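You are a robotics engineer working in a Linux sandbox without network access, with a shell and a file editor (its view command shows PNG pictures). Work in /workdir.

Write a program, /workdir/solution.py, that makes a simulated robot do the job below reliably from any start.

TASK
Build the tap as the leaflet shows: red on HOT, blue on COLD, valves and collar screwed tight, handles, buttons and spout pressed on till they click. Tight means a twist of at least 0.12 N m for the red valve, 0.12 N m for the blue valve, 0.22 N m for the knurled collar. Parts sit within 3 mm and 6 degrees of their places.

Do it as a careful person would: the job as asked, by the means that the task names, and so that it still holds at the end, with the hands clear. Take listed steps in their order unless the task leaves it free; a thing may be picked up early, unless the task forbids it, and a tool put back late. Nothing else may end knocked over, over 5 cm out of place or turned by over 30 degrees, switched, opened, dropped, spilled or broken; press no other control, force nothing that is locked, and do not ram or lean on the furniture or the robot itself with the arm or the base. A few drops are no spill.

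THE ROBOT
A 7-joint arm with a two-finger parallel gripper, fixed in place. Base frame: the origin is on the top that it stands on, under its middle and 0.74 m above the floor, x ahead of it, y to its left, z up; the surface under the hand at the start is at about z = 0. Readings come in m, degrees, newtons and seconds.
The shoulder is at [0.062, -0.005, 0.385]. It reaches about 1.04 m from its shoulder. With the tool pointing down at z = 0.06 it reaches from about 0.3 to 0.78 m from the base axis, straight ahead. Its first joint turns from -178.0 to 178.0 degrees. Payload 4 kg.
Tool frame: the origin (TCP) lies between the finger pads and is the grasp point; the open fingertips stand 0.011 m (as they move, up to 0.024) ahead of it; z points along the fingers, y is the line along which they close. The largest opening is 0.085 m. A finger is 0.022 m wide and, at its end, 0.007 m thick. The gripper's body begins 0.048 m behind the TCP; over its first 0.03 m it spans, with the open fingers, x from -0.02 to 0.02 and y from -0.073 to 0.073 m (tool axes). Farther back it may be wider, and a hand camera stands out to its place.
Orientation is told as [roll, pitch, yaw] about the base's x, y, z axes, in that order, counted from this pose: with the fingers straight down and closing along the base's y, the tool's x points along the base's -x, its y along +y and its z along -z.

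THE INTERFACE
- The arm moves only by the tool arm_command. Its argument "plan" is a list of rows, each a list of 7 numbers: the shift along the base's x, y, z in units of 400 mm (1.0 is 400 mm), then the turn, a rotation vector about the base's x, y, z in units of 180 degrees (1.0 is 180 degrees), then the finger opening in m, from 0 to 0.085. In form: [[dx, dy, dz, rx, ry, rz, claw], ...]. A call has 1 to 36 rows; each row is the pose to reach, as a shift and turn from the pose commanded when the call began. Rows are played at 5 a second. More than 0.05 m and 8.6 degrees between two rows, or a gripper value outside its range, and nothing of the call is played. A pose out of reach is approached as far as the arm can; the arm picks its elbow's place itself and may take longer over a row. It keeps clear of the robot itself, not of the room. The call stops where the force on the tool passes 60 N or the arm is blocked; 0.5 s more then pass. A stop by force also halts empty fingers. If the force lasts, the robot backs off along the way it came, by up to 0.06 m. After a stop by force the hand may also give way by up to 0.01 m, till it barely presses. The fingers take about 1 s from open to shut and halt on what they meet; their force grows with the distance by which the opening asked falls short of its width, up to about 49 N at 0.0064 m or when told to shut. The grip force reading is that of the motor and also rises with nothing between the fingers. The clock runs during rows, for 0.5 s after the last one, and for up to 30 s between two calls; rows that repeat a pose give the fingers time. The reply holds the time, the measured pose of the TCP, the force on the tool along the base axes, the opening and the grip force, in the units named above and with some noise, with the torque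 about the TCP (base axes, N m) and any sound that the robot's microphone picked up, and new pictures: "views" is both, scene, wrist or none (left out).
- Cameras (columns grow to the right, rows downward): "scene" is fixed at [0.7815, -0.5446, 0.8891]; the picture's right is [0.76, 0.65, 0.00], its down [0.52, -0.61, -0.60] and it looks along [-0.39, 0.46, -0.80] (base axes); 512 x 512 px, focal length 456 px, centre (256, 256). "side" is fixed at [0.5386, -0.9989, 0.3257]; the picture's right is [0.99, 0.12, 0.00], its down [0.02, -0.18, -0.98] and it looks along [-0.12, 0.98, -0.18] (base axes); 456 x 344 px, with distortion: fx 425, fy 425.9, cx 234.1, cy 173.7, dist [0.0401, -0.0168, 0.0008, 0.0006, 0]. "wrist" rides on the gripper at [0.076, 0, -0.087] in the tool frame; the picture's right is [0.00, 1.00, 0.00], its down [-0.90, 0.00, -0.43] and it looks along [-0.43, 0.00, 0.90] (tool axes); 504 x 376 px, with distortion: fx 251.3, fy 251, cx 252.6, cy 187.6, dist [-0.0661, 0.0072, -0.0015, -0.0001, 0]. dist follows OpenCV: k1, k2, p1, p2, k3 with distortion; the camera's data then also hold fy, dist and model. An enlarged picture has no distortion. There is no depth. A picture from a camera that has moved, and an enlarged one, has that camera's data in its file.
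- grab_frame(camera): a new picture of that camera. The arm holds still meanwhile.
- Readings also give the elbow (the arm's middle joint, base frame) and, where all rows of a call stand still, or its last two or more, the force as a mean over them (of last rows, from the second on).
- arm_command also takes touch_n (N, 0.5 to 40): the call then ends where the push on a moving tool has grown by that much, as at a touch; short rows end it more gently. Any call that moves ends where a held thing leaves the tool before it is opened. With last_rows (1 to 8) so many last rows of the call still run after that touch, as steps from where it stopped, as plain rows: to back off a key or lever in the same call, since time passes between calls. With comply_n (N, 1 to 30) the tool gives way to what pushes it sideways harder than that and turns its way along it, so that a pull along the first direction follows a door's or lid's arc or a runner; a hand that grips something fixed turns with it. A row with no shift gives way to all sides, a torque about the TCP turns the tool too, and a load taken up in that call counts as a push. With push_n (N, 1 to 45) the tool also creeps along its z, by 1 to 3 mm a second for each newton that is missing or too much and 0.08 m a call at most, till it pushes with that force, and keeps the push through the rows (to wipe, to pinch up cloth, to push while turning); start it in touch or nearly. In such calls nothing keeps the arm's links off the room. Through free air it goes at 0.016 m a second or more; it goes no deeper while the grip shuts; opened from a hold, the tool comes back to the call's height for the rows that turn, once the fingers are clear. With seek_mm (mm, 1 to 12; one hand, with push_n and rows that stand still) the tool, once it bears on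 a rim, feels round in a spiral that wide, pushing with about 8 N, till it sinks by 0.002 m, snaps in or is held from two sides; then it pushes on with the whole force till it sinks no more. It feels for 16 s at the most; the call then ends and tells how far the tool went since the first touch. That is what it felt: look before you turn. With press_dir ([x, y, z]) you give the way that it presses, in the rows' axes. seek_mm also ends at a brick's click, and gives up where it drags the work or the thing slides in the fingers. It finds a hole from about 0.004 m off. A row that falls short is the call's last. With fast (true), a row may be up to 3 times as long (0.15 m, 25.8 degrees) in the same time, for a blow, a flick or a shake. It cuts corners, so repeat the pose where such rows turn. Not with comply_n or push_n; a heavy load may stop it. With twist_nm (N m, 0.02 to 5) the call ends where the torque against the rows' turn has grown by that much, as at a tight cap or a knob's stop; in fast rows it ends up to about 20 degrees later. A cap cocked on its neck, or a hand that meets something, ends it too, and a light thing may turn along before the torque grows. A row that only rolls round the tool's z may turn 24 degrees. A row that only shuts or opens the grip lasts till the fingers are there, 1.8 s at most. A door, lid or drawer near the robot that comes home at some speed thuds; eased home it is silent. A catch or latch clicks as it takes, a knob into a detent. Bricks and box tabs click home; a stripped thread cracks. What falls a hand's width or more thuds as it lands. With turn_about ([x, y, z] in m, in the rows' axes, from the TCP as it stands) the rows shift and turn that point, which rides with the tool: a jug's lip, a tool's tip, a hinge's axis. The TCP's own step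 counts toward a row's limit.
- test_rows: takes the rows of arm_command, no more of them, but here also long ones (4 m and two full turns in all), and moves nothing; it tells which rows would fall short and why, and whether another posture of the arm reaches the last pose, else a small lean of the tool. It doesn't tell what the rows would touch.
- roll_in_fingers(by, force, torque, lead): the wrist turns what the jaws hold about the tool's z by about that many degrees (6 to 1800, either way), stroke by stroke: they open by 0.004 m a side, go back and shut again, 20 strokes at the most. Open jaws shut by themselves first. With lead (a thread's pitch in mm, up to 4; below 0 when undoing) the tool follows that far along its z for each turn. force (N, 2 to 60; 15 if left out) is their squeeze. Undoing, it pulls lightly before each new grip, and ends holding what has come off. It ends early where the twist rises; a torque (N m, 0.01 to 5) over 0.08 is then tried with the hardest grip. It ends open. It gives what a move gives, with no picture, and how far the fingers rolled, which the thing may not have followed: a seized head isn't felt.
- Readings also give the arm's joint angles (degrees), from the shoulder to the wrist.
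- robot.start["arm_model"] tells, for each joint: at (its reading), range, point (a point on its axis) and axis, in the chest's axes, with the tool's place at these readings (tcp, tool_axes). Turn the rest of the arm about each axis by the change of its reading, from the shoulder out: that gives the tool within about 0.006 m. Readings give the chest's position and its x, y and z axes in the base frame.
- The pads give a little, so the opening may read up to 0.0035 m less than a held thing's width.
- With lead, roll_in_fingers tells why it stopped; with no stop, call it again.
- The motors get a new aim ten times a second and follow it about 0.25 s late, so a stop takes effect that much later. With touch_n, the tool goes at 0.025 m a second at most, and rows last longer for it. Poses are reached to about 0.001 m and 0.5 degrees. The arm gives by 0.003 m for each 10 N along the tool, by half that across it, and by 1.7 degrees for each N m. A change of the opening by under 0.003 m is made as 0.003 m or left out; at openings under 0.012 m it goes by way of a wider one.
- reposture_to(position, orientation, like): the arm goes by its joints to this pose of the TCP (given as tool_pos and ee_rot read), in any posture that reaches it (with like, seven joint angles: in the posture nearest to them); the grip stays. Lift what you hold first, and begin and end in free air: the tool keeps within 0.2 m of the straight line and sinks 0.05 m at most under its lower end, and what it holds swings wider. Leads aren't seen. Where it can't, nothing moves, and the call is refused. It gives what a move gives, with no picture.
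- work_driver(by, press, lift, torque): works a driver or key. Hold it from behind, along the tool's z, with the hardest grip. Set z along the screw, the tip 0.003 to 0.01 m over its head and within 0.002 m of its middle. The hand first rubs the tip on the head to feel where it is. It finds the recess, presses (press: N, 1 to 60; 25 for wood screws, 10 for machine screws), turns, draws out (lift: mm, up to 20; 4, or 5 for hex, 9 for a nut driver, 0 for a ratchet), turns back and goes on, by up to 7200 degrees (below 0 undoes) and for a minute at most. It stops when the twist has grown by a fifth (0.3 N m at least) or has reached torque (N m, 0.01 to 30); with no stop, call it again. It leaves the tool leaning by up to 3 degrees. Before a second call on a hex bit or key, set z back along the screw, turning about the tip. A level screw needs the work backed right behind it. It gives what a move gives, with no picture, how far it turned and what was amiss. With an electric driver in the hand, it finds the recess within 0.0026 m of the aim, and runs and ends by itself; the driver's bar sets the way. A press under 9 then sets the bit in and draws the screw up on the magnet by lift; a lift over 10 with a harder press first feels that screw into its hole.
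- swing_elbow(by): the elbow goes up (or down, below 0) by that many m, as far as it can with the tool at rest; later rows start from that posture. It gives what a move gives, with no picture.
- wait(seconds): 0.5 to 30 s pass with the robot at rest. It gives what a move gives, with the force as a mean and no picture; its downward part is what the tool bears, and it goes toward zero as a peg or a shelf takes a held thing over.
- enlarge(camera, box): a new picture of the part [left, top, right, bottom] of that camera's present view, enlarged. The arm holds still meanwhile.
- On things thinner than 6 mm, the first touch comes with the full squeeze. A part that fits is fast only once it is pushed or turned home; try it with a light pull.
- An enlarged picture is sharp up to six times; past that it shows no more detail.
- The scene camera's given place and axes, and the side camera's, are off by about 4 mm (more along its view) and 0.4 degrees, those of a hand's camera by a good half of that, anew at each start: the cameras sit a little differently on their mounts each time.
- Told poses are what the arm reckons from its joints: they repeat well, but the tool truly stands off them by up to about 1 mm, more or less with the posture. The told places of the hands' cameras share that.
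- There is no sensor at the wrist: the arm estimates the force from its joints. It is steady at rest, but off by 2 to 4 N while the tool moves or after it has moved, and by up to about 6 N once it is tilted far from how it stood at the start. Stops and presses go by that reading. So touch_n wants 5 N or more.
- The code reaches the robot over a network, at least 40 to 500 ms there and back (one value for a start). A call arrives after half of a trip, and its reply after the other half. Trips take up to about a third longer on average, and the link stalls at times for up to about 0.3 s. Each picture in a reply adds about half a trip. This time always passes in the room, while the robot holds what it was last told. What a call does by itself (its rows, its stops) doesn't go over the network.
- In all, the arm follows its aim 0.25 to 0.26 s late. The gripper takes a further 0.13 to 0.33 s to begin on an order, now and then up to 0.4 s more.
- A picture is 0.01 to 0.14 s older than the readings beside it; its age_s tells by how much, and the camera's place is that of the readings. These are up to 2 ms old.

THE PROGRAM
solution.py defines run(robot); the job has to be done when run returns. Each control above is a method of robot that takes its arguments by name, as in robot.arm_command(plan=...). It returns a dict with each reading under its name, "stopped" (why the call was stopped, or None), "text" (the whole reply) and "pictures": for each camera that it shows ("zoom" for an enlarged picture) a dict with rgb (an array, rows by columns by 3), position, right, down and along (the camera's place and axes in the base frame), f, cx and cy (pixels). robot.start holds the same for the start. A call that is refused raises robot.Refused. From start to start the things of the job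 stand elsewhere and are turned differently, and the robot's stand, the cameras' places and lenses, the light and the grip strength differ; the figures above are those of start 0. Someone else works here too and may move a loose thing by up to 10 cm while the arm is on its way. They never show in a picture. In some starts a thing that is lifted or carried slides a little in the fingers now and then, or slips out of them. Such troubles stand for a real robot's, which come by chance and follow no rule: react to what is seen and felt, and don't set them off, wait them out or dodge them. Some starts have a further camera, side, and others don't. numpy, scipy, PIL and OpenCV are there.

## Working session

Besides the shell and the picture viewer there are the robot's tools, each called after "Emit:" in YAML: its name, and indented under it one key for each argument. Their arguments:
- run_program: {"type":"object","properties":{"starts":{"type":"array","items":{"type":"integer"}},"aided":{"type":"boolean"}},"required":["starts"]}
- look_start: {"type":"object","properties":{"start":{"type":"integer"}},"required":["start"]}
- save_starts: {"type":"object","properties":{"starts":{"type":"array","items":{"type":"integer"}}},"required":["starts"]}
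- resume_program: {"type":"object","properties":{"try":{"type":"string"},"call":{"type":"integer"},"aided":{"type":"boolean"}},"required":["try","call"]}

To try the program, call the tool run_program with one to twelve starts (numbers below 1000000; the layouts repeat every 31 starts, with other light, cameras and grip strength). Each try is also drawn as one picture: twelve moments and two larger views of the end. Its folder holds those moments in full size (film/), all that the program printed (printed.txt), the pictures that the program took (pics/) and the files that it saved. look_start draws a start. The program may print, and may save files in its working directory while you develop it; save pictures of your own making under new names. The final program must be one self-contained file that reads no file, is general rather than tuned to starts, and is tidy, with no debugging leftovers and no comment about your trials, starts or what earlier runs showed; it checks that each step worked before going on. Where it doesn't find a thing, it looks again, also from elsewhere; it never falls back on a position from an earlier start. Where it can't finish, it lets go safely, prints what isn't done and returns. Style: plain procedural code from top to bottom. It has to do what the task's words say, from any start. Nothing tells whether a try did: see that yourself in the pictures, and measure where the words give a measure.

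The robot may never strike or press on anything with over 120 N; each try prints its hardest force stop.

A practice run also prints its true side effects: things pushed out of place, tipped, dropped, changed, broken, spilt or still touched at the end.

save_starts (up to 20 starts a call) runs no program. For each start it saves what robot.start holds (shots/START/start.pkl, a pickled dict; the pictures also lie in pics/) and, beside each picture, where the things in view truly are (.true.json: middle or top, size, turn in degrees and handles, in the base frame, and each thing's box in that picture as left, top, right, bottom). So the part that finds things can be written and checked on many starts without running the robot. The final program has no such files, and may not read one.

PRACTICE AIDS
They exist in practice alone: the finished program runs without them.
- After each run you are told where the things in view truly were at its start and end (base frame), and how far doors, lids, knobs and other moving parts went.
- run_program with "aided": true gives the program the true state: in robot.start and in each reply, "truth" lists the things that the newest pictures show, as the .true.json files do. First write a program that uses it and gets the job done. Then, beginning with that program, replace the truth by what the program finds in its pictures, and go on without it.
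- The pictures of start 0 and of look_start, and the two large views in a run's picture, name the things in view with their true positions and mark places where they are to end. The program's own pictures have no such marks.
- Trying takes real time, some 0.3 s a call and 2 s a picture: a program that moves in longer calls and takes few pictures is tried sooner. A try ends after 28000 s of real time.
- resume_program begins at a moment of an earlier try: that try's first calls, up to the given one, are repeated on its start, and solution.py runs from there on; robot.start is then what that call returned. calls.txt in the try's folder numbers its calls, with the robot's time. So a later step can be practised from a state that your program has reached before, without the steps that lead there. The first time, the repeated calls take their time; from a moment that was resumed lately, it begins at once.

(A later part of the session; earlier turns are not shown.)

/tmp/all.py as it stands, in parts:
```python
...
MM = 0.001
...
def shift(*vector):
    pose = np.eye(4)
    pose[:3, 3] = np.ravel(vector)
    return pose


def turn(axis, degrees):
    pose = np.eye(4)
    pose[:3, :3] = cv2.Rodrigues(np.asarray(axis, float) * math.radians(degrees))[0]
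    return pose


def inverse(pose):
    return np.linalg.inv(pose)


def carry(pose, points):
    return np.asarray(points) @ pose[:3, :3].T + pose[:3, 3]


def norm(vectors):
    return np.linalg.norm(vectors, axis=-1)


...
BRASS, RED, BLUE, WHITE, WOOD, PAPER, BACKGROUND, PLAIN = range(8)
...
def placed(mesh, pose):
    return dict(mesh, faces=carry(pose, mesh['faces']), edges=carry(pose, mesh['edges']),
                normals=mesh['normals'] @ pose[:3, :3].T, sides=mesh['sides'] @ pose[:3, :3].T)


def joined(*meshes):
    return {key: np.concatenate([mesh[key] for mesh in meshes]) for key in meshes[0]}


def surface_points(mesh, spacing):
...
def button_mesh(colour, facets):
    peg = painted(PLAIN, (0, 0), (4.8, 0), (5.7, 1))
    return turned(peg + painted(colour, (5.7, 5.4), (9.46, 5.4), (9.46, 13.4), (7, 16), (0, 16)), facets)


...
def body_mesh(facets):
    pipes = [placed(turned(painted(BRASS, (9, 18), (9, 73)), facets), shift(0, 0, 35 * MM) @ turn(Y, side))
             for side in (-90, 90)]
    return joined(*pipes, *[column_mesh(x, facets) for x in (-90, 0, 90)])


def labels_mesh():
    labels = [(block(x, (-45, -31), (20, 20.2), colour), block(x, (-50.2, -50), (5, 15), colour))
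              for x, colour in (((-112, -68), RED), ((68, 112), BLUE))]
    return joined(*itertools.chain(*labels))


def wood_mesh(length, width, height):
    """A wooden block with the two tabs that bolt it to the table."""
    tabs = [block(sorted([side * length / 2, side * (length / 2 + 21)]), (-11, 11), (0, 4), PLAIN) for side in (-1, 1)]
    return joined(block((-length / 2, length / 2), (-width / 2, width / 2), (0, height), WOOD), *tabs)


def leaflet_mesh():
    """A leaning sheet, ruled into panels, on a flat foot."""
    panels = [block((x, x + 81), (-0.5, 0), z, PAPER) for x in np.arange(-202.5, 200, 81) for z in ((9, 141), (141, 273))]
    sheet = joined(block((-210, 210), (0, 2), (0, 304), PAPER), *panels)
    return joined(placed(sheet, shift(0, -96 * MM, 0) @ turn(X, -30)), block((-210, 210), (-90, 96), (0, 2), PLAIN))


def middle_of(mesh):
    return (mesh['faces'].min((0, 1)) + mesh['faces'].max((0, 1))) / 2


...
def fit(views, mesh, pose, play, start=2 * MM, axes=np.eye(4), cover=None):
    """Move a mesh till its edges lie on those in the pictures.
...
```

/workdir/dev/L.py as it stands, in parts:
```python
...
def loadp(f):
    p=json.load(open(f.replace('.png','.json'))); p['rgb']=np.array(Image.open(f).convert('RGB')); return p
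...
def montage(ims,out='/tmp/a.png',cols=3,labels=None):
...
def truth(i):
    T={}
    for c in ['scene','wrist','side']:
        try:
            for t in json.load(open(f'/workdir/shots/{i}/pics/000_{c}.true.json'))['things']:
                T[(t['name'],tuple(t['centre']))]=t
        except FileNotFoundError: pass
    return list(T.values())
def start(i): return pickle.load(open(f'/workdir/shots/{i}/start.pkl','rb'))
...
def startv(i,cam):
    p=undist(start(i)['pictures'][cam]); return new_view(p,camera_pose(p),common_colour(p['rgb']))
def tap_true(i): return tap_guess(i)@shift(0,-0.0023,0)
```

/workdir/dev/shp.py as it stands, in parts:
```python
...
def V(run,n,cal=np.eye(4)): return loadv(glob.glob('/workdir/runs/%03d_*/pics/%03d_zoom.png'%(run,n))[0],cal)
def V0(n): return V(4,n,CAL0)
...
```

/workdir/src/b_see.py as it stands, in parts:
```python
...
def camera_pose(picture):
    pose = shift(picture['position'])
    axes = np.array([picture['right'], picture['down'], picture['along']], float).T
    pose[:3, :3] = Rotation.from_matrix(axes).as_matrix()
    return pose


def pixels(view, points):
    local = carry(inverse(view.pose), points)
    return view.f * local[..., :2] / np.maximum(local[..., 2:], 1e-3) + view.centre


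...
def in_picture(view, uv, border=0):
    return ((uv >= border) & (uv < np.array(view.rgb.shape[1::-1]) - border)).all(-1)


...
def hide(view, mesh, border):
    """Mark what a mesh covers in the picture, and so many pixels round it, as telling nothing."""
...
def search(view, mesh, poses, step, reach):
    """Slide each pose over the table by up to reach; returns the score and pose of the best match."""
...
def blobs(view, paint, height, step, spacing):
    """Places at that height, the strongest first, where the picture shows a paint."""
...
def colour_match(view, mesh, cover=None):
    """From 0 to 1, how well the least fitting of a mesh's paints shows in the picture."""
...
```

View /tmp/a.png

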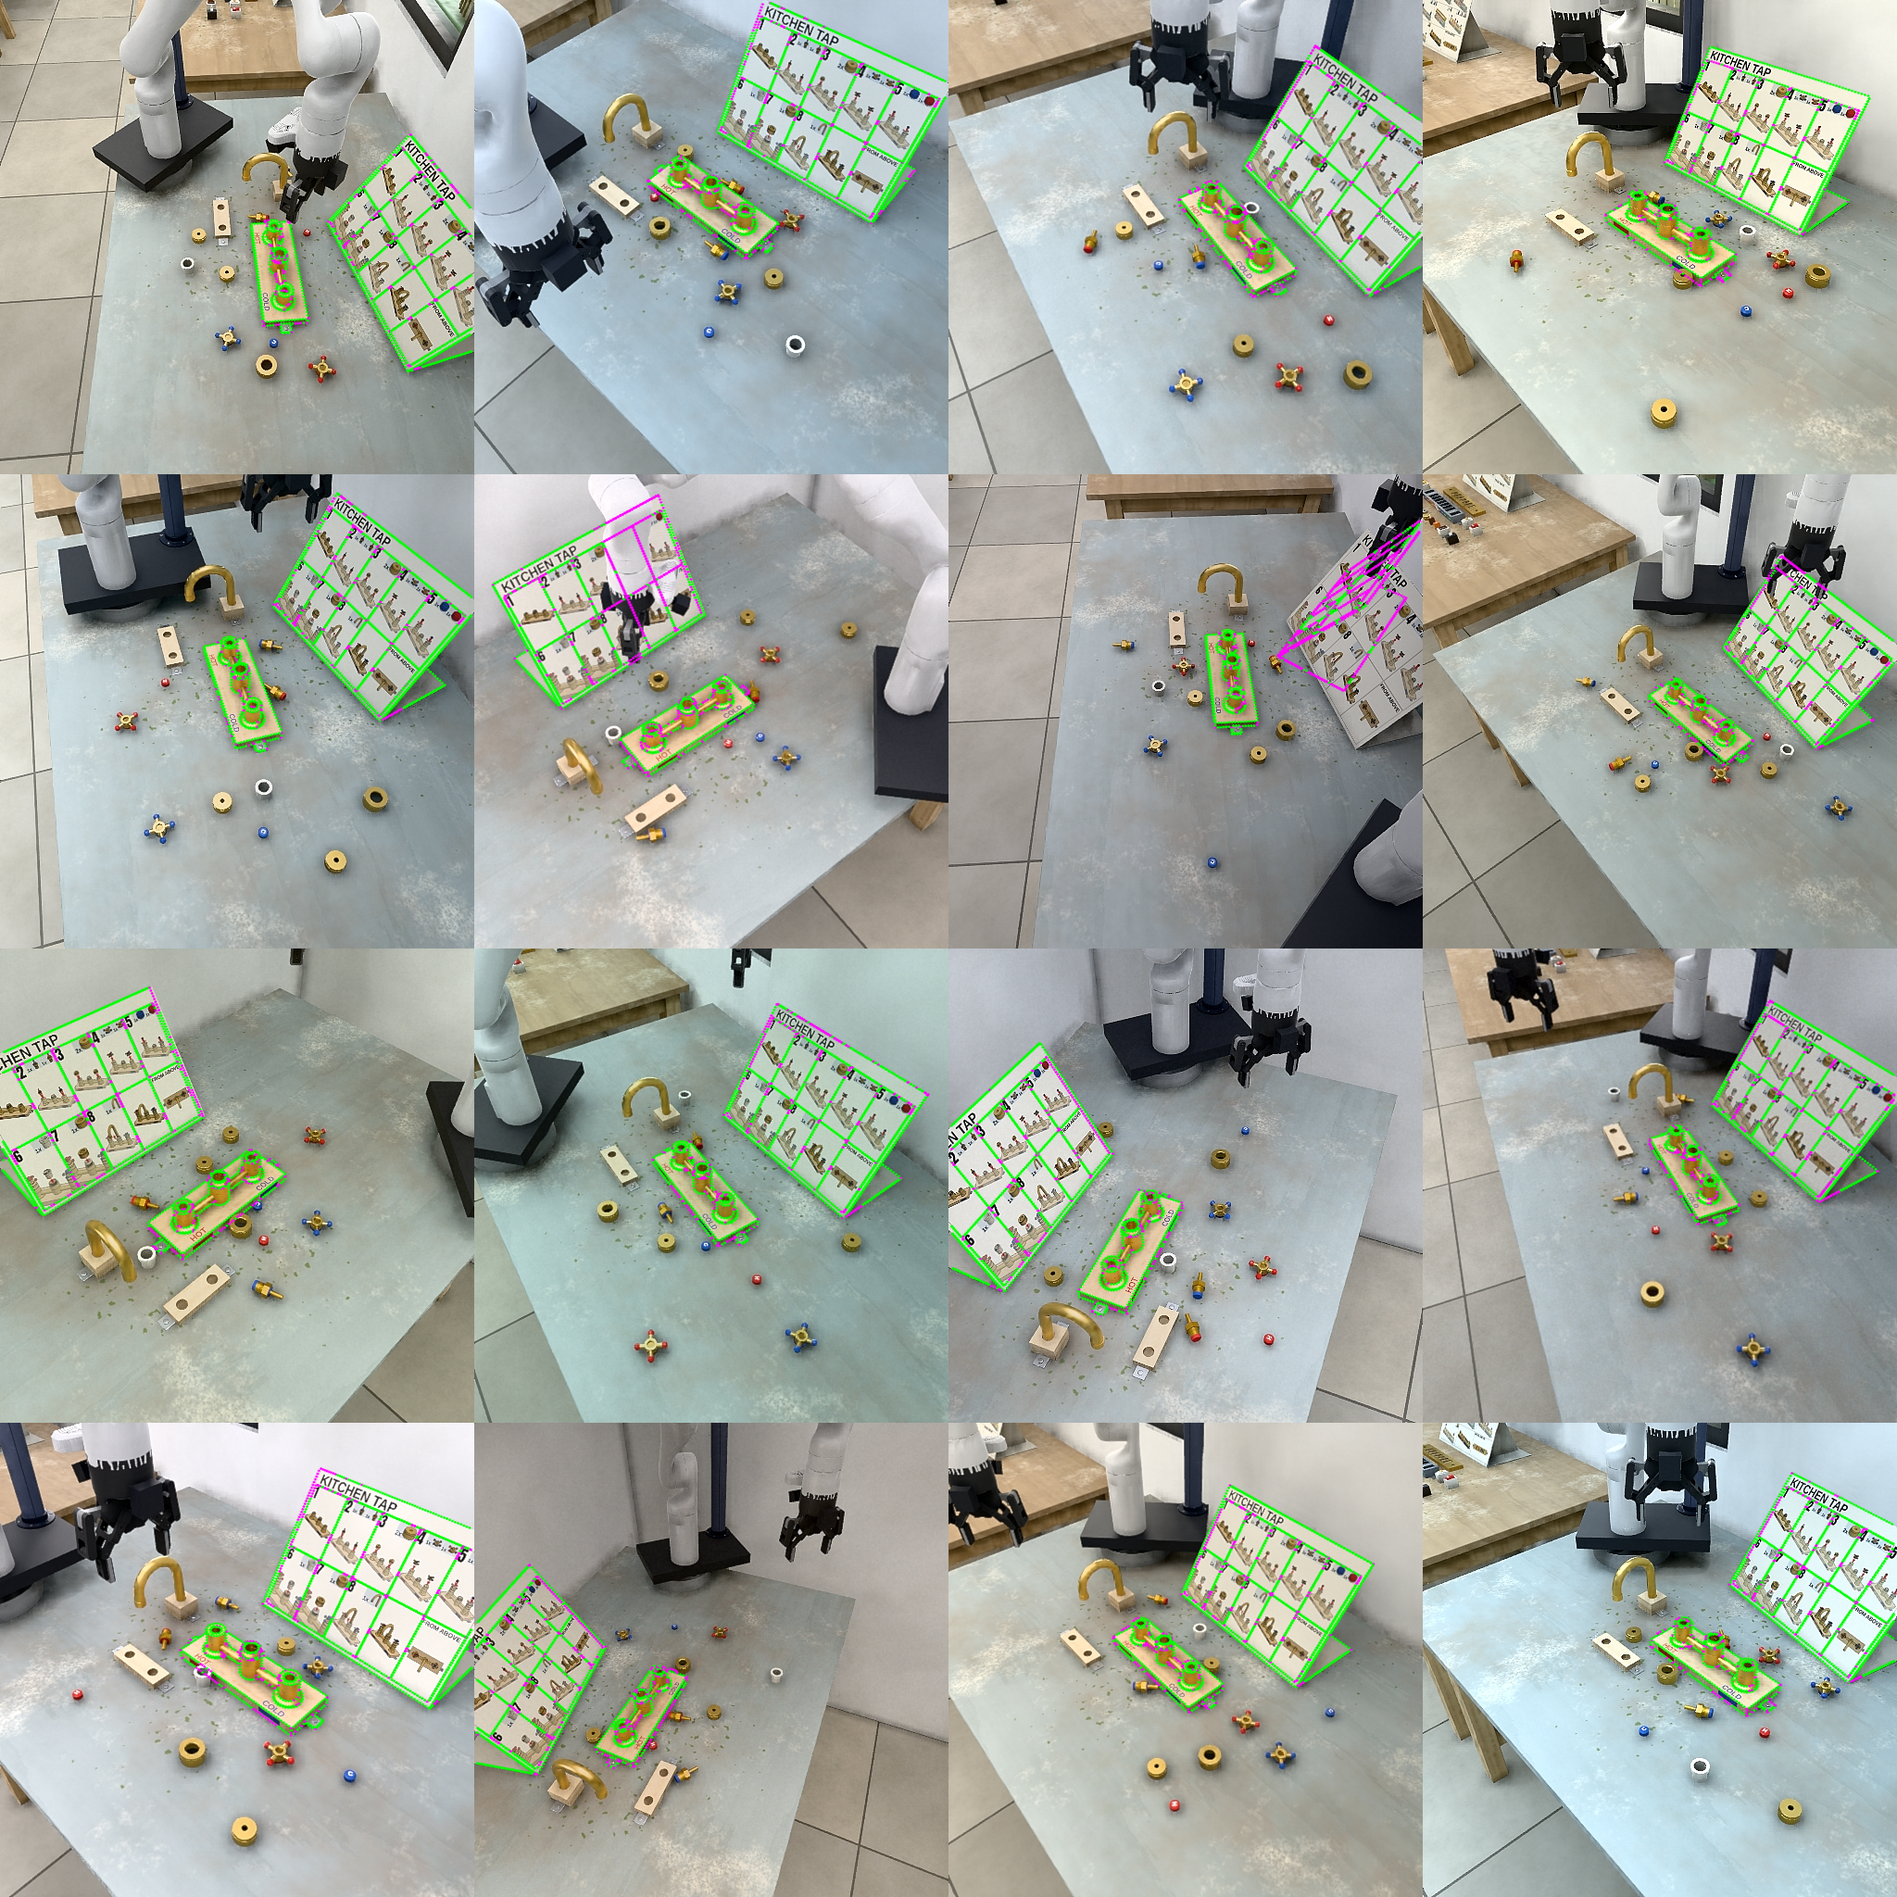

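```bash
cd /workdir; cat > src/c_things.py <<'E'


# ---------------------------------------------------------------- things

def resting(mesh, tilt, yaw):
    """Pose of a mesh that is tipped by that much and rests with its middle over the origin."""
    pose = turn(Z, yaw) @ tilt @ shift(-middle_of(mesh))
    return shift(0, 0, -carry(pose, mesh['faces'])[..., 2].min()) @ pose


def new_thing(name, mesh, rough, paint, step, reach, rests):
    """step and reach tell how finely and how far round a patch of its paint a thing is looked for."""
    return SimpleNamespace(name=name, mesh=mesh, rough=rough, paint=paint, step=step * MM, reach=reach * MM, rests=rests,
                           points=surface_points(rough, min(step, 4) * MM), pose=None, doubt=0, fixed=False)


def new_part(kind, paint, x):
    make, step, reach, yaws, tilts = {
        'valve': (valve_mesh, 3, 33, range(0, 360, 15), [turn(X, 90) @ turn(Z, 30), turn(X, 0)]),
        'shroud': (shroud_mesh, 2.5, 20, [0], [turn(X, a) for a in (0, 90, 180)]),
        'handle': (handle_mesh, 3, 33, range(0, 90, 15), [turn(X, a) for a in (0, 180, 27, 153)]),
        'button': (button_mesh, 2, 12, [0], [turn(X, a) for a in (0, 90, 50, 180)]),
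        'liner': (liner_mesh, 2.5, 20, [0], [turn(X, a) for a in (0, 82, 180)]),
        'collar': (collar_mesh, 2.5, 25, [0], [turn(X, a) for a in (0, 90, 180)]),
        'spout': (spout_mesh, 5, 90, range(0, 360, 15), [turn(X, 3), turn(Y, 90), turn(Y, -90)])}[kind]
    name = {RED: 'red ', BLUE: 'blue '}.get(paint, '') + kind + {-90: ' on HOT', 0: '', 90: ' on COLD'}[x]
    mesh = make(paint, 32)
    part = new_thing(name, mesh, make(paint, 12), paint, step, reach, [resting(mesh, tilts[0], yaw) for yaw in yaws])
    part.kind, part.x = kind, x * MM
    part.tumbles = [resting(mesh, tilt, yaw) for tilt in tilts[1:]
                    for yaw in (yaws if abs(tilt[2, 2]) > 0.99 else range(0, 360, 20))]
    return part


def likeness(view, thing, pose, doubt, cover=None):
    """Fit a thing near that pose. Returns how like the picture it is, from 0 to 1, and the fitted pose."""
    pose, edges = fit([view], thing.mesh, pose, [doubt, doubt, MM, 1, 1, 5], doubt / 2, cover=cover)
    return min(edges, colour_match(view, placed(thing.mesh, pose), cover) + 0.15), pose


def spot(view, thing, rests, level=0.0):
    """The likeliest places of a thing in a picture, each with its score."""
    height = level + carry(rests[0], middle_of(thing.mesh))[2]
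    places = blobs(view, thing.paint, height, thing.step, 0.8 * thing.reach)[:50]
    matches = [search(view, thing.rough, [shift(*place[:2], level) @ rest for rest in rests], thing.step, thing.reach)
               for place in places]
    return sorted(matches, key=lambda match: -match[0])
E
cd dev; cat > c4.py <<'E'
from L import *
import time
TF=joined(body_mesh(24),wood_mesh(280,100,20)); LM=leaflet_mesh()
parts=[new_part(*a) for a in [('valve',RED,-90),('valve',BLUE,90),('handle',RED,-90),('handle',BLUE,90),('button',RED,-90),('button',BLUE,90),('shroud',BRASS,-90),('collar',BRASS,0),('liner',WHITE,0),('spout',BRASS,0)]]
LEAF={0:(.0387,.294,11.7),1:(.062,.283,2.5),2:(.04,.24,0),3:(-.027,.313,-.7),4:(-.067,.306,15),5:(.007,.318,4.6),7:(.07,.3,-13),8:(-.06,.312,0),9:(.006,.298,4.6),10:(.034,.273,-4),11:(-.034,.297,8.5),12:(.075,.277,-2.7),13:(-.055,.279,12),14:(.034,.284,-2),15:(.03,.316,-11.7)}
def leaf(i):
    l=[t for t in truth(i) if t['name']=='leaflet']
    return shift(*l[0]['centre'][:2],0)@turn(Z,l[0]['yaw']) if l else tap_true(i)@shift(*LEAF[i][:2],0)@turn(Z,LEAF[i][2])
def tr(i,p):
    col={RED:'red',BLUE:'blue'}.get(p.paint,'')
    key={'valve':'valve','spout':'swan'}.get(p.kind,p.kind)
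    return [t for t in truth(i) if key in t['name'] and col in t['name'] and (p.kind!='valve' or 'shroud' not in t['name'])]
if __name__=='__main__':
  cam=sys.argv[1]
  for i in range(16):
    v=startv(i,cam); t=time.time()
    P,q=fit([v],TF,tap_true(i),[.01,.01,.002,.2,.2,1],start=.008); Q,q=fit([v],LM,leaf(i),[.01,.01,.002,.2,.2,1],start=.008)
    cover=joined(placed(joined(body_mesh(12),wood_mesh(280,100,20)),P),placed(LM,Q))
    hide(v,placed(joined(body_mesh(12),labels_mesh()),P),1); hide(v,placed(LM,Q),1)
    out=[]
    for p in parts:
        res=spot(v,p,p.rests)[:6]; T=tr(i,p); good=[]; bad=[]
        for s,pose in res:
            pose,e=fit([v],p.mesh,pose,[.004,.004,.001,1,1,6],.0025,cover=cover); c=colour_match(v,placed(p.mesh,pose),cover)
            m=carry(pose,middle_of(p.mesh))
            (good if any(norm(m[:2]-t_['centre'][:2])<.019 for t_ in T) else bad).append((s,e,c))
        vis=any(in_picture(v,pixels(v,np.array(t_['centre'])),10) for t_ in T)
        f=lambda r:'%2d/%2d/%2d'%tuple(min(99,100*x) for x in r)
        out.append((f(good[0]) if good else '--------' if vis else '        ')+'|'+(f(max(bad,key=lambda r:r[0]+r[1])) if bad else '        '))
    print('%2d'%i,' '.join(out),'%.0f'%(time.time()-t),flush=True)
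E
echo "   rvalve            bvalve            rhandle           bhandle           rbutton           bbutton           shroud            collar            liner             spout"; python c4.py scene > /tmp/s.txt & python c4.py wrist > /tmp/w.txt; wait; cat /tmp/s.txt; echo; cat /tmp/w.txt
```

```text
   rvalve            bvalve            rhandle           bhandle           rbutton           bbutton           shroud            collar            liner             spout
 0 40/39/68|30/26/61 --------|21/27/ 5 59/57/80| 9/38/15 35/44/57| 3/17/11 66/62/82|         79/58/80|         --------|36/39/94 --------|60/42/52 --------|72/49/98 76/64/84|51/69/75 10
 1 49/44/63|32/32/59 59/54/77|35/25/53 54/48/81|17/26/33 48/57/79|20/24/23 68/53/86|         82/68/83|         86/77/89|69/48/89 83/86/89|67/39/58 --------|64/24/74 77/66/84|32/37/87 5
 2 60/44/81|28/34/58 59/66/79|27/26/53 59/59/82|21/24/28 52/60/67|14/22/29 80/50/87|         --------|17/15/94 83/75/85|70/41/78 87/85/85|63/35/51 --------|67/26/94 76/65/81|30/16/29 8
 3 67/60/88|34/33/62 42/37/75|30/31/42 59/49/77|14/13/ 9 47/40/63|22/30/44 74/76/89|         71/77/87|21/19/61 86/78/88|66/40/95 89/82/91|66/38/57 --------|68/33/98 71/70/84|58/56/63 11
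 4 54/37/82|29/32/ 2 37/50/40|20/28/ 0 55/56/75|20/26/24 41/46/55|15/28/12 66/71/78|         --------|32/36/96 86/83/84|62/47/71 84/87/82|61/48/53 --------|60/22/97 74/79/90|31/29/52 9
 5 59/40/93|35/44/61 37/54/52|31/25/54 51/51/81|17/29/33 47/48/69|13/30/11 71/69/79|         74/61/76|         82/77/90|         79/69/88|         --------|55/15/47 70/60/81|26/28/30 5
 6 65/69/81|25/35/37 45/39/65|22/27/45 48/50/70|15/34/11 38/46/57|17/21/10 63/57/80|         83/66/85|         79/79/83|         84/89/87|60/45/61 --------|61/17/82 79/72/87|40/41/45 5
 7 43/40/69|34/25/58 48/47/72|31/29/49 53/55/82|30/24/22 49/44/72|25/25/19 71/64/82|         78/65/81|35/17/49 84/70/87|65/53/85 76/86/90|60/42/57 --------|66/29/98 77/61/79|44/24/37 10
 8 58/52/81|40/29/67 52/50/53|29/34/51 51/48/84|20/36/16 43/51/75|16/27/13 70/62/85|         77/71/82|         83/76/91|         72/72/95|69/35/67 --------|58/30/87 70/72/89|44/26/53 4
 9 68/44/90|36/44/36 43/63/53|26/27/44 50/59/69|19/27/37 42/53/78| 8/27/ 4 77/56/88|         80/56/81|         85/67/92|62/41/82 78/86/78|64/36/58 --------|64/21/99 76/72/85|36/34/72 6
10 53/62/91|39/29/65 67/58/90|37/31/52 57/48/81|22/24/28 47/49/79|20/23/30 81/75/87|         67/73/80|63/49/68 84/74/92|         83/77/88|         --------|62/36/90 77/71/89|45/35/33 6
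11 --------|37/39/10 --------|26/31/39 60/43/84| 8/35/20 50/54/68|14/ 0/ 0 75/59/79|         --------|37/43/36 82/67/90|44/29/42 --------|61/39/61 --------|62/16/99 76/72/83|28/13/34 9
12 49/58/71|30/28/63 --------|32/27/49 57/54/85| 9/26/16 42/43/60|-1/13/ 0 74/73/82|         73/72/80|39/53/36 86/75/87|         87/88/91|71/40/59 --------|59/28/87 75/70/85|50/30/61 5
13 46/46/82|31/34/61 46/34/67|37/45/39 50/39/81|20/35/17 40/41/51|17/25/19 71/74/84|         69/69/71|         80/68/89|         73/68/92|         --------|64/21/99 70/58/87|34/30/38 5
14 53/51/93|30/41/41 37/54/27|28/27/53 60/58/83|22/33/24 46/46/68|17/24/12 83/62/85|         69/53/78|35/31/38 80/75/86|64/42/81 83/83/87|58/51/77 --------|73/25/99 75/72/82|38/35/60 8
15 35/31/72|28/35/62 46/36/72|32/34/47 50/49/83|13/17/41 47/48/76|21/24/18 71/71/86|         78/82/82|38/58/38 86/76/90|66/43/92 78/72/88|64/39/58 --------|66/25/96 75/71/87|56/71/58 10

 0         |33/31/62         |24/28/35 55/48/84| 2/14/ 0 39/51/77| 1/10/ 0 83/68/93|         88/70/90|         --------|63/43/91 88/85/92|                 |54/20/80         |35/32/47 3
 1         |         52/48/54|30/25/59         |         54/53/78|18/22/23         |         87/67/90|43/35/40 81/74/90|         30/37/21|62/37/64 --------|58/21/92         |24/31/57 3
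 2 47/28/69|29/40/49 44/57/42|29/30/49 55/41/83|19/27/13 39/46/66| 9/23/13 80/56/97|         74/71/64|38/44/40 82/75/82|         86/76/84|         --------|71/25/98         |45/84/49 4
 3 48/45/86|28/24/ 2 35/52/54|31/30/52 62/56/88|25/25/25 48/48/81|16/24/23 73/73/93|         77/74/87|         74/67/90|                 |65/45/60 --------|59/18/89         |52/70/55 4
 4 56/48/83|27/27/38 49/55/56|25/32/34 57/42/68|14/29/17  6/31/23|12/23/16 74/60/83|31/26/43 70/52/78|         75/67/80|76/47/94 82/74/83|         --------|67/36/99         |32/54/ 0 4
 5         |         51/59/81|                 |                 |16/18/17         |                 |25/21/49         |62/41/70 88/86/84|37/16/70 --------|59/20/80 62/33/59|29/35/43 2
 6 45/49/38|32/21/29 35/31/35|24/33/23 --------|19/31/ 8 31/28/40| 4/13/27 63/70/79|                 |50/33/59 69/71/61|59/38/63 64/79/55|51/42/44 --------|61/16/99 77/64/79|27/56/ 0 4
 7 55/58/68|26/25/52         |33/32/44 48/40/68|11/22/ 7 32/38/59| 4/19/ 0 74/63/78|         65/61/59|38/49/34 77/79/79|         57/78/54|63/42/55 --------|63/27/97         |28/55/ 0 4
 8 43/28/75|26/22/ 6         |21/31/28 43/54/51|16/24/15 40/51/58| 6/10/43 65/55/81|         62/40/58|33/35/31 71/78/63|         68/82/65|60/39/48 --------|58/17/98 51/45/59|55/43/59 4
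 9 60/45/89|24/ 0/60 43/53/81|27/28/ 0         |15/23/19         |18/15/32 57/ 0/64|13/40/39 51/ 0/74|47/49/31 73/60/83|                 |60/29/59 --------|63/23/92         |29/33/36 3
10 27/23/39|30/24/ 3 --------|21/21/39 44/45/59|10/24/ 0 35/45/45|         71/66/79|                 |37/28/30         |53/42/53 60/86/50|30/38/14 --------|59/17/93         |49/55/60 4
11         |29/32/ 2 43/46/39|25/26/ 0         |-1/ 9/ 3         |18/33/13 77/66/93|         86/65/88|                 |68/48/95 83/72/87|                 |57/20/87         |32/26/14 2
12 60/62/83|36/24/68 50/51/47|29/37/51 54/44/81|23/21/ 6 39/50/76|22/13/ 2 85/74/91|34/36/40 82/79/91|         86/77/88|         78/88/69|66/45/59 --------|61/20/97         |33/50/60 4
13 52/46/76|32/39/58 --------|         50/66/87|21/30/14         |         67/56/92|                 | 5/36/12 65/66/64|62/36/90 83/81/94|         --------|67/26/89         |44/68/57 4
14         |31/26/ 4 61/51/89|                 | 2/ 5/ 4         |21/30/23 73/57/80|                 |63/45/66 81/68/83|         86/77/87|                 |66/23/94         |43/42/49 3
15 53/39/83|36/26/60 46/49/36|28/26/56 54/59/84|24/24/18 50/50/80|13/20/ 1 76/58/94|         66/58/78|         65/80/52|55/52/53 63/86/48|52/40/38 --------|58/19/95         |52/81/51 4
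```

```bash
cd /workdir/dev; cat > k1.py <<'E'
from L import *
import re
rows=[]
for f in glob.glob('/workdir/runs/*/printed.txt'):
    for l in open(f):
        m=re.search(r't=[\d.]+ (\[.*?\]) (\[.*?\]) F .* J (\[.*?\])',l)
        if m: rows.append([eval(g) for g in m.groups()])
for i in range(16):
    s=start(i); rows.append([s['tool_pos'],s['ee_rot'],s['joint angles']])
print(len(rows))
def fk(q,p):
    upper = shift(p[0],p[1],p[2]) @ turn(Z,q[0]) @ shift(0,p[6],0)@ turn(Y,q[1]) @ turn(Z,-q[2])
    fore = upper @ shift(0,p[7],p[3]) @ turn(Y,q[3]) @ turn(Z,-q[4])
    return fore @ shift(0,p[8],p[4]) @ turn(Y,q[5]) @ turn(Z,180-q[6]) @ shift(0,0,p[5])
def res(p): return np.array([fk(q,p)[:3,3]-x for x,e,q in rows]).ravel()
p0=[.06,0,.385,.4208,.3143,.3095,0,0,0]
print(np.abs(res(p0)).max(),res(p0).std())
print(max(norm(Rotation.from_matrix(fk(q,p0)[:3,:3].T@Rotation.from_euler('xyz',e,degrees=True).as_matrix()@np.diag([-1,1,-1])).as_rotvec(degrees=True)) for x,e,q in rows))
from scipy.optimize import least_squares
r=least_squares(res,p0); print(r.x,np.abs(r.fun).max())
for i in range(16):
    s=start(i); T=shift(s['tool_pos']); T[:3,:3]=Rotation.from_euler('xyz',s['ee_rot'],degrees=True).as_matrix()@np.diag([-1,1,-1])
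    M=inverse(T)@camera_pose(s['pictures']['wrist'])
    print(i,s['tool_pos'],s['ee_rot'],s['joint angles'],M[:3,3],M[:3,2],round(s['pictures']['wrist']['f']),s['gripper_width'])
E
python k1.py; python - <<'E'
import sys; sys.path.insert(0,'/workdir/dev')
from L import *
ims=[]
for n in (12,16,2,7):
    p=loadp(f'/workdir/runs/003_start0/pics/{n:03d}_zoom.png'); ims.append(cv2.resize(p['rgb'],None,fx=2,fy=2,interpolation=cv2.INTER_CUBIC))
ims=[(255*(i/255.)**.55).astype(np.uint8) for i in ims]
montage(ims,cols=2)
E
cat /workdir/runs/003_start0/printed.txt | cut -c1-200 | head -20
```

```text
335
0.02219796484736859 0.004141484695454704
0.17319420191629709
[ 0.06   -0.      0.3847  0.4207  0.3144  0.3093 -0.0117  0.0127  0.0003] 0.0013551936199332482
0 [0.5404, -0.0589, 0.2811] [0.0, 0.0, 0.1] [20.4, 35.1, 44.5, 91.0, -26.4, 64.8, -149.6] [ 0.0747  0.0009 -0.0864] [-0.4316 -0.0006  0.9021] 251 0.0853
1 [0.5424, -0.0891, 0.3495] [0.0, 0.0, 0.0] [18.9, 32.6, 49.5, 82.6, -25.0, 76.2, -147.9] [ 0.0762  0.0016 -0.0865] [-0.4308 -0.0016  0.9025] 251 0.0853
2 [0.5218, -0.0521, 0.3578] [0.1, -0.1, 0.0] [26.3, 29.2, 52.3, 87.1, -23.7, 75.3, -151.6] [ 0.0754 -0.0008 -0.0868] [-0.4304  0.0015  0.9026] 251 0.0853
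3 [0.5212, -0.0305, 0.3029] [0.0, 0.0, 0.0] [30.1, 33.4, 54.0, 93.6, -28.7, 67.9, -149.5] [ 0.077  -0.0004 -0.0868] [-0.431  -0.0001  0.9024] 251 0.085
4 [0.346, 0.3013, 0.3788] [-0.1, 0.1, 0.0] [43.5, 16.5, -3.8, 92.2, 1.1, 71.5, 132.6] [ 0.0769 -0.0003 -0.0868] [-0.4303  0.0012  0.9027] 251 0.0851
5 [0.5841, 0.0651, 0.2718] [0.0, -0.1, 0.0] [-20.0, 46.6, -52.0, 79.8, 37.1, 71.4, 145.1] [ 0.0765 -0.0006 -0.0867] [-0.4294  0.      0.9031] 251 0.0852
6 [0.3659, -0.375, 0.3779] [0.0, 0.0, -0.1] [-40.1, 25.4, 17.1, 79.6, -7.5, 76.0, -122.7] [ 0.0745  0.0002 -0.0867] [-0.43    0.0001  0.9028] 251 0.0851
7 [0.4491, 0.2422, 0.381] [0.0, 0.0, 0.0] [14.5, 24.0, -26.0, 83.3, 10.7, 75.1, 138.7] [ 0.075   0.0006 -0.0865] [-0.4302  0.0005  0.9027] 251 0.0851
8 [0.4369, -0.1654, 0.3795] [0.1, 0.0, 0.1] [11.7, 19.2, 48.7, 94.2, -15.0, 73.4, -140.2] [ 0.077  -0.0004 -0.0869] [-0.43   -0.0009  0.9028] 251 0.0853
9 [0.5197, 0.2418, 0.3675] [-0.1, 0.1, 0.0] [10.6, 34.0, -31.1, 71.6, 17.1, 79.0, 139.5] [ 0.0752  0.0009 -0.0868] [-0.4295  0.001   0.9031] 251 0.0853
10 [0.5434, -0.0082, 0.3519] [0.0, 0.0, 0.0] [40.0, 44.3, 79.8, 84.2, -43.5, 87.1, -141.4] [ 0.0765 -0.0005 -0.0868] [-0.4316  0.0019  0.9021] 251 0.0852
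11 [0.5318, -0.1933, 0.3168] [0.0, -0.1, 0.0] [-3.0, 33.4, 32.6, 81.7, -18.4, 70.2, -142.4] [ 0.0738  0.0003 -0.0868] [-0.4301  0.0004  0.9028] 251 0.0852
12 [0.5424, 0.035, 0.3187] [0.0, -0.1, 0.0] [-27.8, 39.2, -56.1, 85.0, 33.2, 73.4, 148.2] [ 0.0752 -0.0009 -0.087 ] [-0.4297  0.0013  0.903 ] 251 0.0851
13 [0.5156, 0.1503, 0.3405] [0.0, 0.0, 0.0] [-9.3, 33.6, -45.9, 83.5, 24.5, 73.2, 141.1] [ 0.0748  0.0004 -0.0869] [-0.431   0.0019  0.9024] 251 0.0852
14 [0.4894, -0.1623, 0.3185] [0.0, 0.0, 0.1] [7.2, 28.6, 42.7, 92.4, -20.6, 67.2, -139.9] [ 0.075   0.0008 -0.0866] [-0.4284  0.0006  0.9036] 251 0.0852
15 [0.5039, 0.1287, 0.3499] [0.0, 0.0, 0.0] [-15.2, 32.3, -51.1, 86.0, 25.6, 74.0, 141.4] [ 0.0758 -0.0015 -0.0862] [-0.4295  0.0001  0.9031] 251 0.0851
move t=5.7 [0.4499, -0.1005, 0.2701] [0.0, -0.1, 90.0] F [2.0, 0.2, 1.0] T [0.26, -0.02, 0.13] w 0.0853 0.1 J [2.5, 22.6, 23.3, 107.2, -11.2, 52.5, -64.0] 
     >> joints allow a turn about the tool's z of: [170.0, -320.0]
move t=11.1 [0.4502, -0.1004, 0.27] [0.0, -0.1, 89.9] F [1.8, 0.1, 1.2] T [0.28, -0.04, 0.12] w 0.03 0.0 J [2.6, 22.6, 23.3, 107.2, -11.2, 52.5, -64.2] 
     >> mean force: [1.88, 0.11, 1.03] | joints allow a turn about the tool's z of: [170.0, -320.0]
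move t=14.9 [0.4502, -0.1004, 0.27] [0.0, -0.1, 89.9] F [1.8, 0.2, 1.0] T [0.29, -0.03, 0.11] w 0.0 39.2 J [2.6, 22.6, 23.3, 107.2, -11.2, 52.5, -64.2] 
     >> mean force: [1.86, 0.1, 1.06] | joints allow a turn about the tool's z of: [170.0, -320.0]
move t=19.5 [0.4502, -0.1004, 0.27] [0.0, -0.1, 89.9] F [1.7, 0.1, 1.0] T [0.28, -0.04, 0.13] w 0.0853 0.0 J [2.6, 22.6, 23.3, 107.2, -11.2, 52.5, -64.2] 
     >> mean force: [1.86, 0.1, 1.07] | joints allow a turn about the tool's z of: [170.0, -320.0]
real 18.689785480499268
move t=22.0 [0.4997, -0.0637, 0.1796] [0.1, -0.1, 45.2] F [0.4, -1.5, -0.9] T [0.37, -0.13, 0.21] w 0.0853 0.0 J [11.8, 37.4, 30.2, 105.7, -26.3, 44.0, -102.2] 
     >> mean force: [0.71, -0.96, -0.78] | joints allow a turn about the tool's z of: [110.0, -360.0]
move t=28.2 [0.5, -0.0643, 0.1802] [0.0, 0.3, 134.8] F [1.7, -2.0, -0.8] T [0.36, 0.08, 0.11] w 0.0853 0.0 J [-4.1, 34.9, 6.1, 105.1, -5.2, 40.1, -32.0] 
     >> mean force: [1.59, -1.74, -0.91] | joints allow a turn about the tool's z of: [200.0, -270.0]
move t=34.3 [0.5001, -0.0639, 0.1802] [-0.2, -0.2, -134.9] F [2.8, -1.5, 1.1] T [0.45, 0.21, 0.16] w 0.0853 0.0 J [-20.9, 36.9, -18.6, 103.9, 16.7, 42.1, 38.3] 
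     >> mean force: [1.91, -0.99, 0.38] | joints allow a turn about the tool's z of: [290.0, -180.0]
real 33.32705783843994
```

View /tmp/a.png

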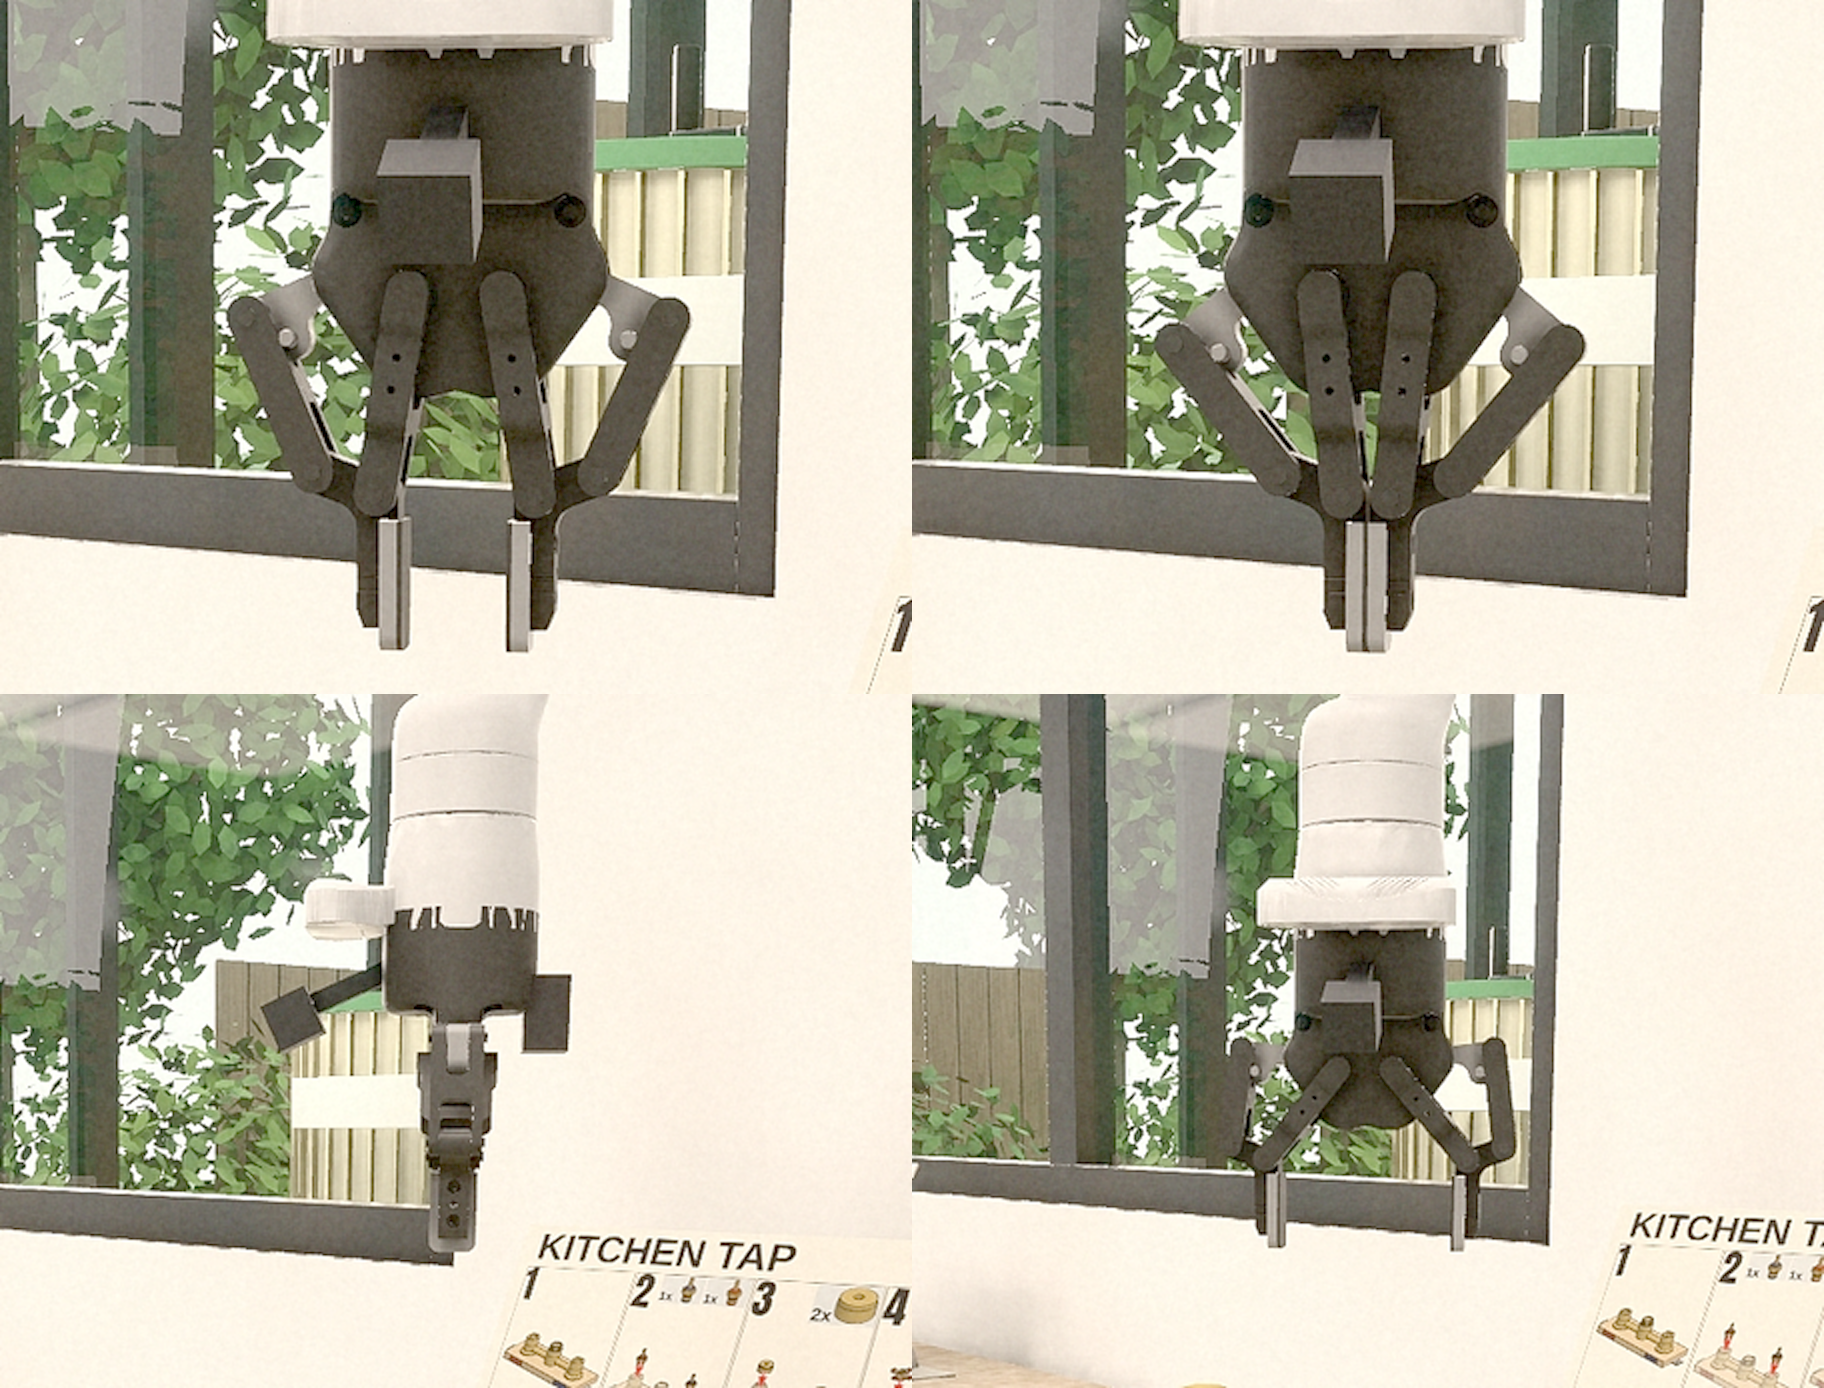

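```bash
cd /workdir/dev; cat > b1.py <<'E'
from shp import *
O=shift(0.0014,0.0013,-0.0008)
ims=[]
for v,T,col in [(V0(27),O@shift(0.61,-0.218,0)@turn(Z,-176),BLUE),(V0(30),O@shift(0.61,-0.218,0)@turn(Z,-176),BLUE),(V(4,68,CAL0),O@shift(.493,.077,0)@turn(Z,-177),RED),(V(8,118),shift(.609,.249,0),RED),(V(8,139),shift(.389,-.021,.112),RED),(V(5,73,CAL0),O@shift(0.61,-0.218,0)@turn(Z,-176),BLUE),(V(5,23,CAL0),O@shift(.493,.077,0)@turn(Z,-177),RED)]:
    T,q=fit([v],button_mesh(col,32),T,[.003,.003,.001,1,1,.01],.003); print(q)
    g=np.arange(-10,10,.05); X_,Y_=np.meshgrid(g,-g)
    uv=pixels(v,carry(T,np.dstack([X_,Y_,0*X_+16])*MM))
    im=cv2.remap(v.rgb,(uv-.5).astype(np.float32),None,cv2.INTER_LINEAR)
    im[::20,::4]=0; im[::4,::20]=0; im[200]=0; im[:,200]=0
    ims.append(im)
montage(ims,cols=4)
E
python b1.py; cat e6.py e7.py | head -120; grep -h ">>" ../runs/00[6-9]*/printed.txt ../runs/01*/printed.txt | grep -i -E "roll|heard|stop|push" | cut -c1-420 | sort | uniq | awk 'NR%3==0' | head -30
```

```text
0.9338020295805597
0.8300905186122299
0.7551750900957268
0.6540597837542645
0.802462551453113
0.7794888205788493
0.7715254114066487
def pick(c,yaw,w,tipz):
    R=down(yaw); g=np.array([c[0],c[1],tipz+tip(w)])
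    move([*pos()[:2],0.2],views='none',grip=min(0.085,w+0.016))
    move([*c[:2],0.2],R,views='none')
    exact(g+Z*0.04,R)
    exact(g,R,step=0.02)
    move(grip=0.0,views='none'); inhand()
    move(g*[1,1,0]+Z*0.2,views='none')
    return g[2]
def push(n,**kw):
    return note(S['robot'].arm_command(plan=[[0,0,0,0,0,0,S['grip']]]*kw.pop('rows',10),push_n=n,views='none',**kw),'push')
def run(robot):
    begin(robot); S['grip']=0.041
    t0=time.time()
    H=np.array([0.3886,-0.0214,0]); M=H+0.09*U
    move(pos()+Z*0.06,views='none')
    move(pos()+Z*0.04,down(135),views='none')
    # shroud
    h=pick([0.498,-0.183],135,0.037,0.004)
    move(H+Z*0.2,down(135),views='none')
    exact(H+Z*(h+0.11),down(135)); inhand()
    move(H+Z*(h+0.06),step=0.003,touch_n=6,views='none',tag='shroud'); print('bottom',pos()[2]-h); inhand()
    move(grip=0.05,views='none'); move(pos()+Z*0.06,views='none'); inhand((168,120,336,246))
    # handle
    h=pick([0.74,0.192],138,0.058,0.004)
    move(H+Z*0.2,down(135),views='none')
    exact(H+Z*(h+0.11),down(135)); inhand()
    move(H+Z*(h+0.08),step=0.002,touch_n=6,views='none',tag='handle'); print('bottom',pos()[2]-h); inhand()
    for n in (10,20,30,45):
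        push(n); print('bottom',pos()[2]-h); inhand()
    move(pos()+Z*0.001,views='none')
    move(grip=0.075,views='none'); move(pos()+Z*0.06,views='none'); inhand((168,120,336,246))
    # button
    h=pick([0.609,0.249],135,0.019,0.005)
    move(H+Z*0.2,down(135),views='none')
    exact(H+Z*(h+0.118),down(135)); inhand()
    move(H+Z*(h+0.095),step=0.002,touch_n=6,views='none',tag='button'); print('bottom',pos()[2]-h); inhand()
    for n in (10,20,30,45):
        push(n); print('bottom',pos()[2]-h); inhand()
    move(grip=0.035,views='none'); move(pos()+Z*0.06,views='none'); inhand((168,120,336,246))
    zoom(H+Z*0.09,0.12,'side')
    print('real',time.time()-t0)
def run(robot):
    begin(robot); S['grip']=0.035
    t0=time.time()
    H=np.array([0.3886,-0.0214,0]); M=H+0.09*U
    move(grip=0,views='none')
    exact(H+Z*0.16,down(135))
    move(H+Z*0.14,step=0.002,touch_n=6,views='none',tag='button')
    for n in (10,20,40):
        push(n,rows=5); inhand()
    move(pos()+Z*0.05,views='none'); inhand((168,120,336,246))
    # liner
    h=pick([0.386,0.066],135,0.032,0.022)
    move(M+Z*0.2,down(135),views='none')
    exact(M+Z*(h+0.088),down(135)); inhand()
    move(M+Z*(h+0.05),step=0.002,touch_n=6,views='none',tag='liner'); print('bottom',pos()[2]-h); inhand()
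    push(15,rows=5); print('bottom',pos()[2]-h)
    move(grip=0.045,views='none'); move(pos()+Z*0.06,views='none'); inhand((168,120,336,246))
    # collar
    h=pick([0.707,0.303],200,0.043,0.006)
    move(M+Z*0.2,down(135),views='none')
    exact(M+Z*(h+0.096),down(135)); inhand()
    move(M+Z*(h+0.06),step=0.002,touch_n=6,views='none',tag='collar'); print('bottom',pos()[2]-h); inhand()
    zoom(M+Z*0.09,0.12,'side')
    print('real',time.time()-t0)
     >> joints allow a turn about the tool's z of: [190.0, -290.0] | stopped in row 3: the torque grew by the amount asked; the commanded pose is now the measured one
     >> joints allow a turn about the tool's z of: [200.0, -260.0] | stopped in row 13: the force on the tool changed by as much as was asked; the commanded pose now lies on the row's line, as far along as the tool got
     >> joints allow a turn about the tool's z of: [210.0, -290.0] | stopped in row 10: the force on the tool changed by as much as was asked; the commanded pose now lies on the row's line, as far along as the tool got
     >> mean force: [-0.04, -0.89, 0.83] | fingers rolled: 720.0 | strokes: 5
     >> mean force: [-1.04, -0.58, 0.61] | joints allow a turn about the tool's z of: [200.0, -290.0] | heard: pop
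     >> mean force: [-3.71, -2.74, 22.73] | joints allow a turn about the tool's z of: [210.0, -290.0] | heard: snap | stopped in row 9: the held thing left the tool; the commanded pose is now the measured one
```

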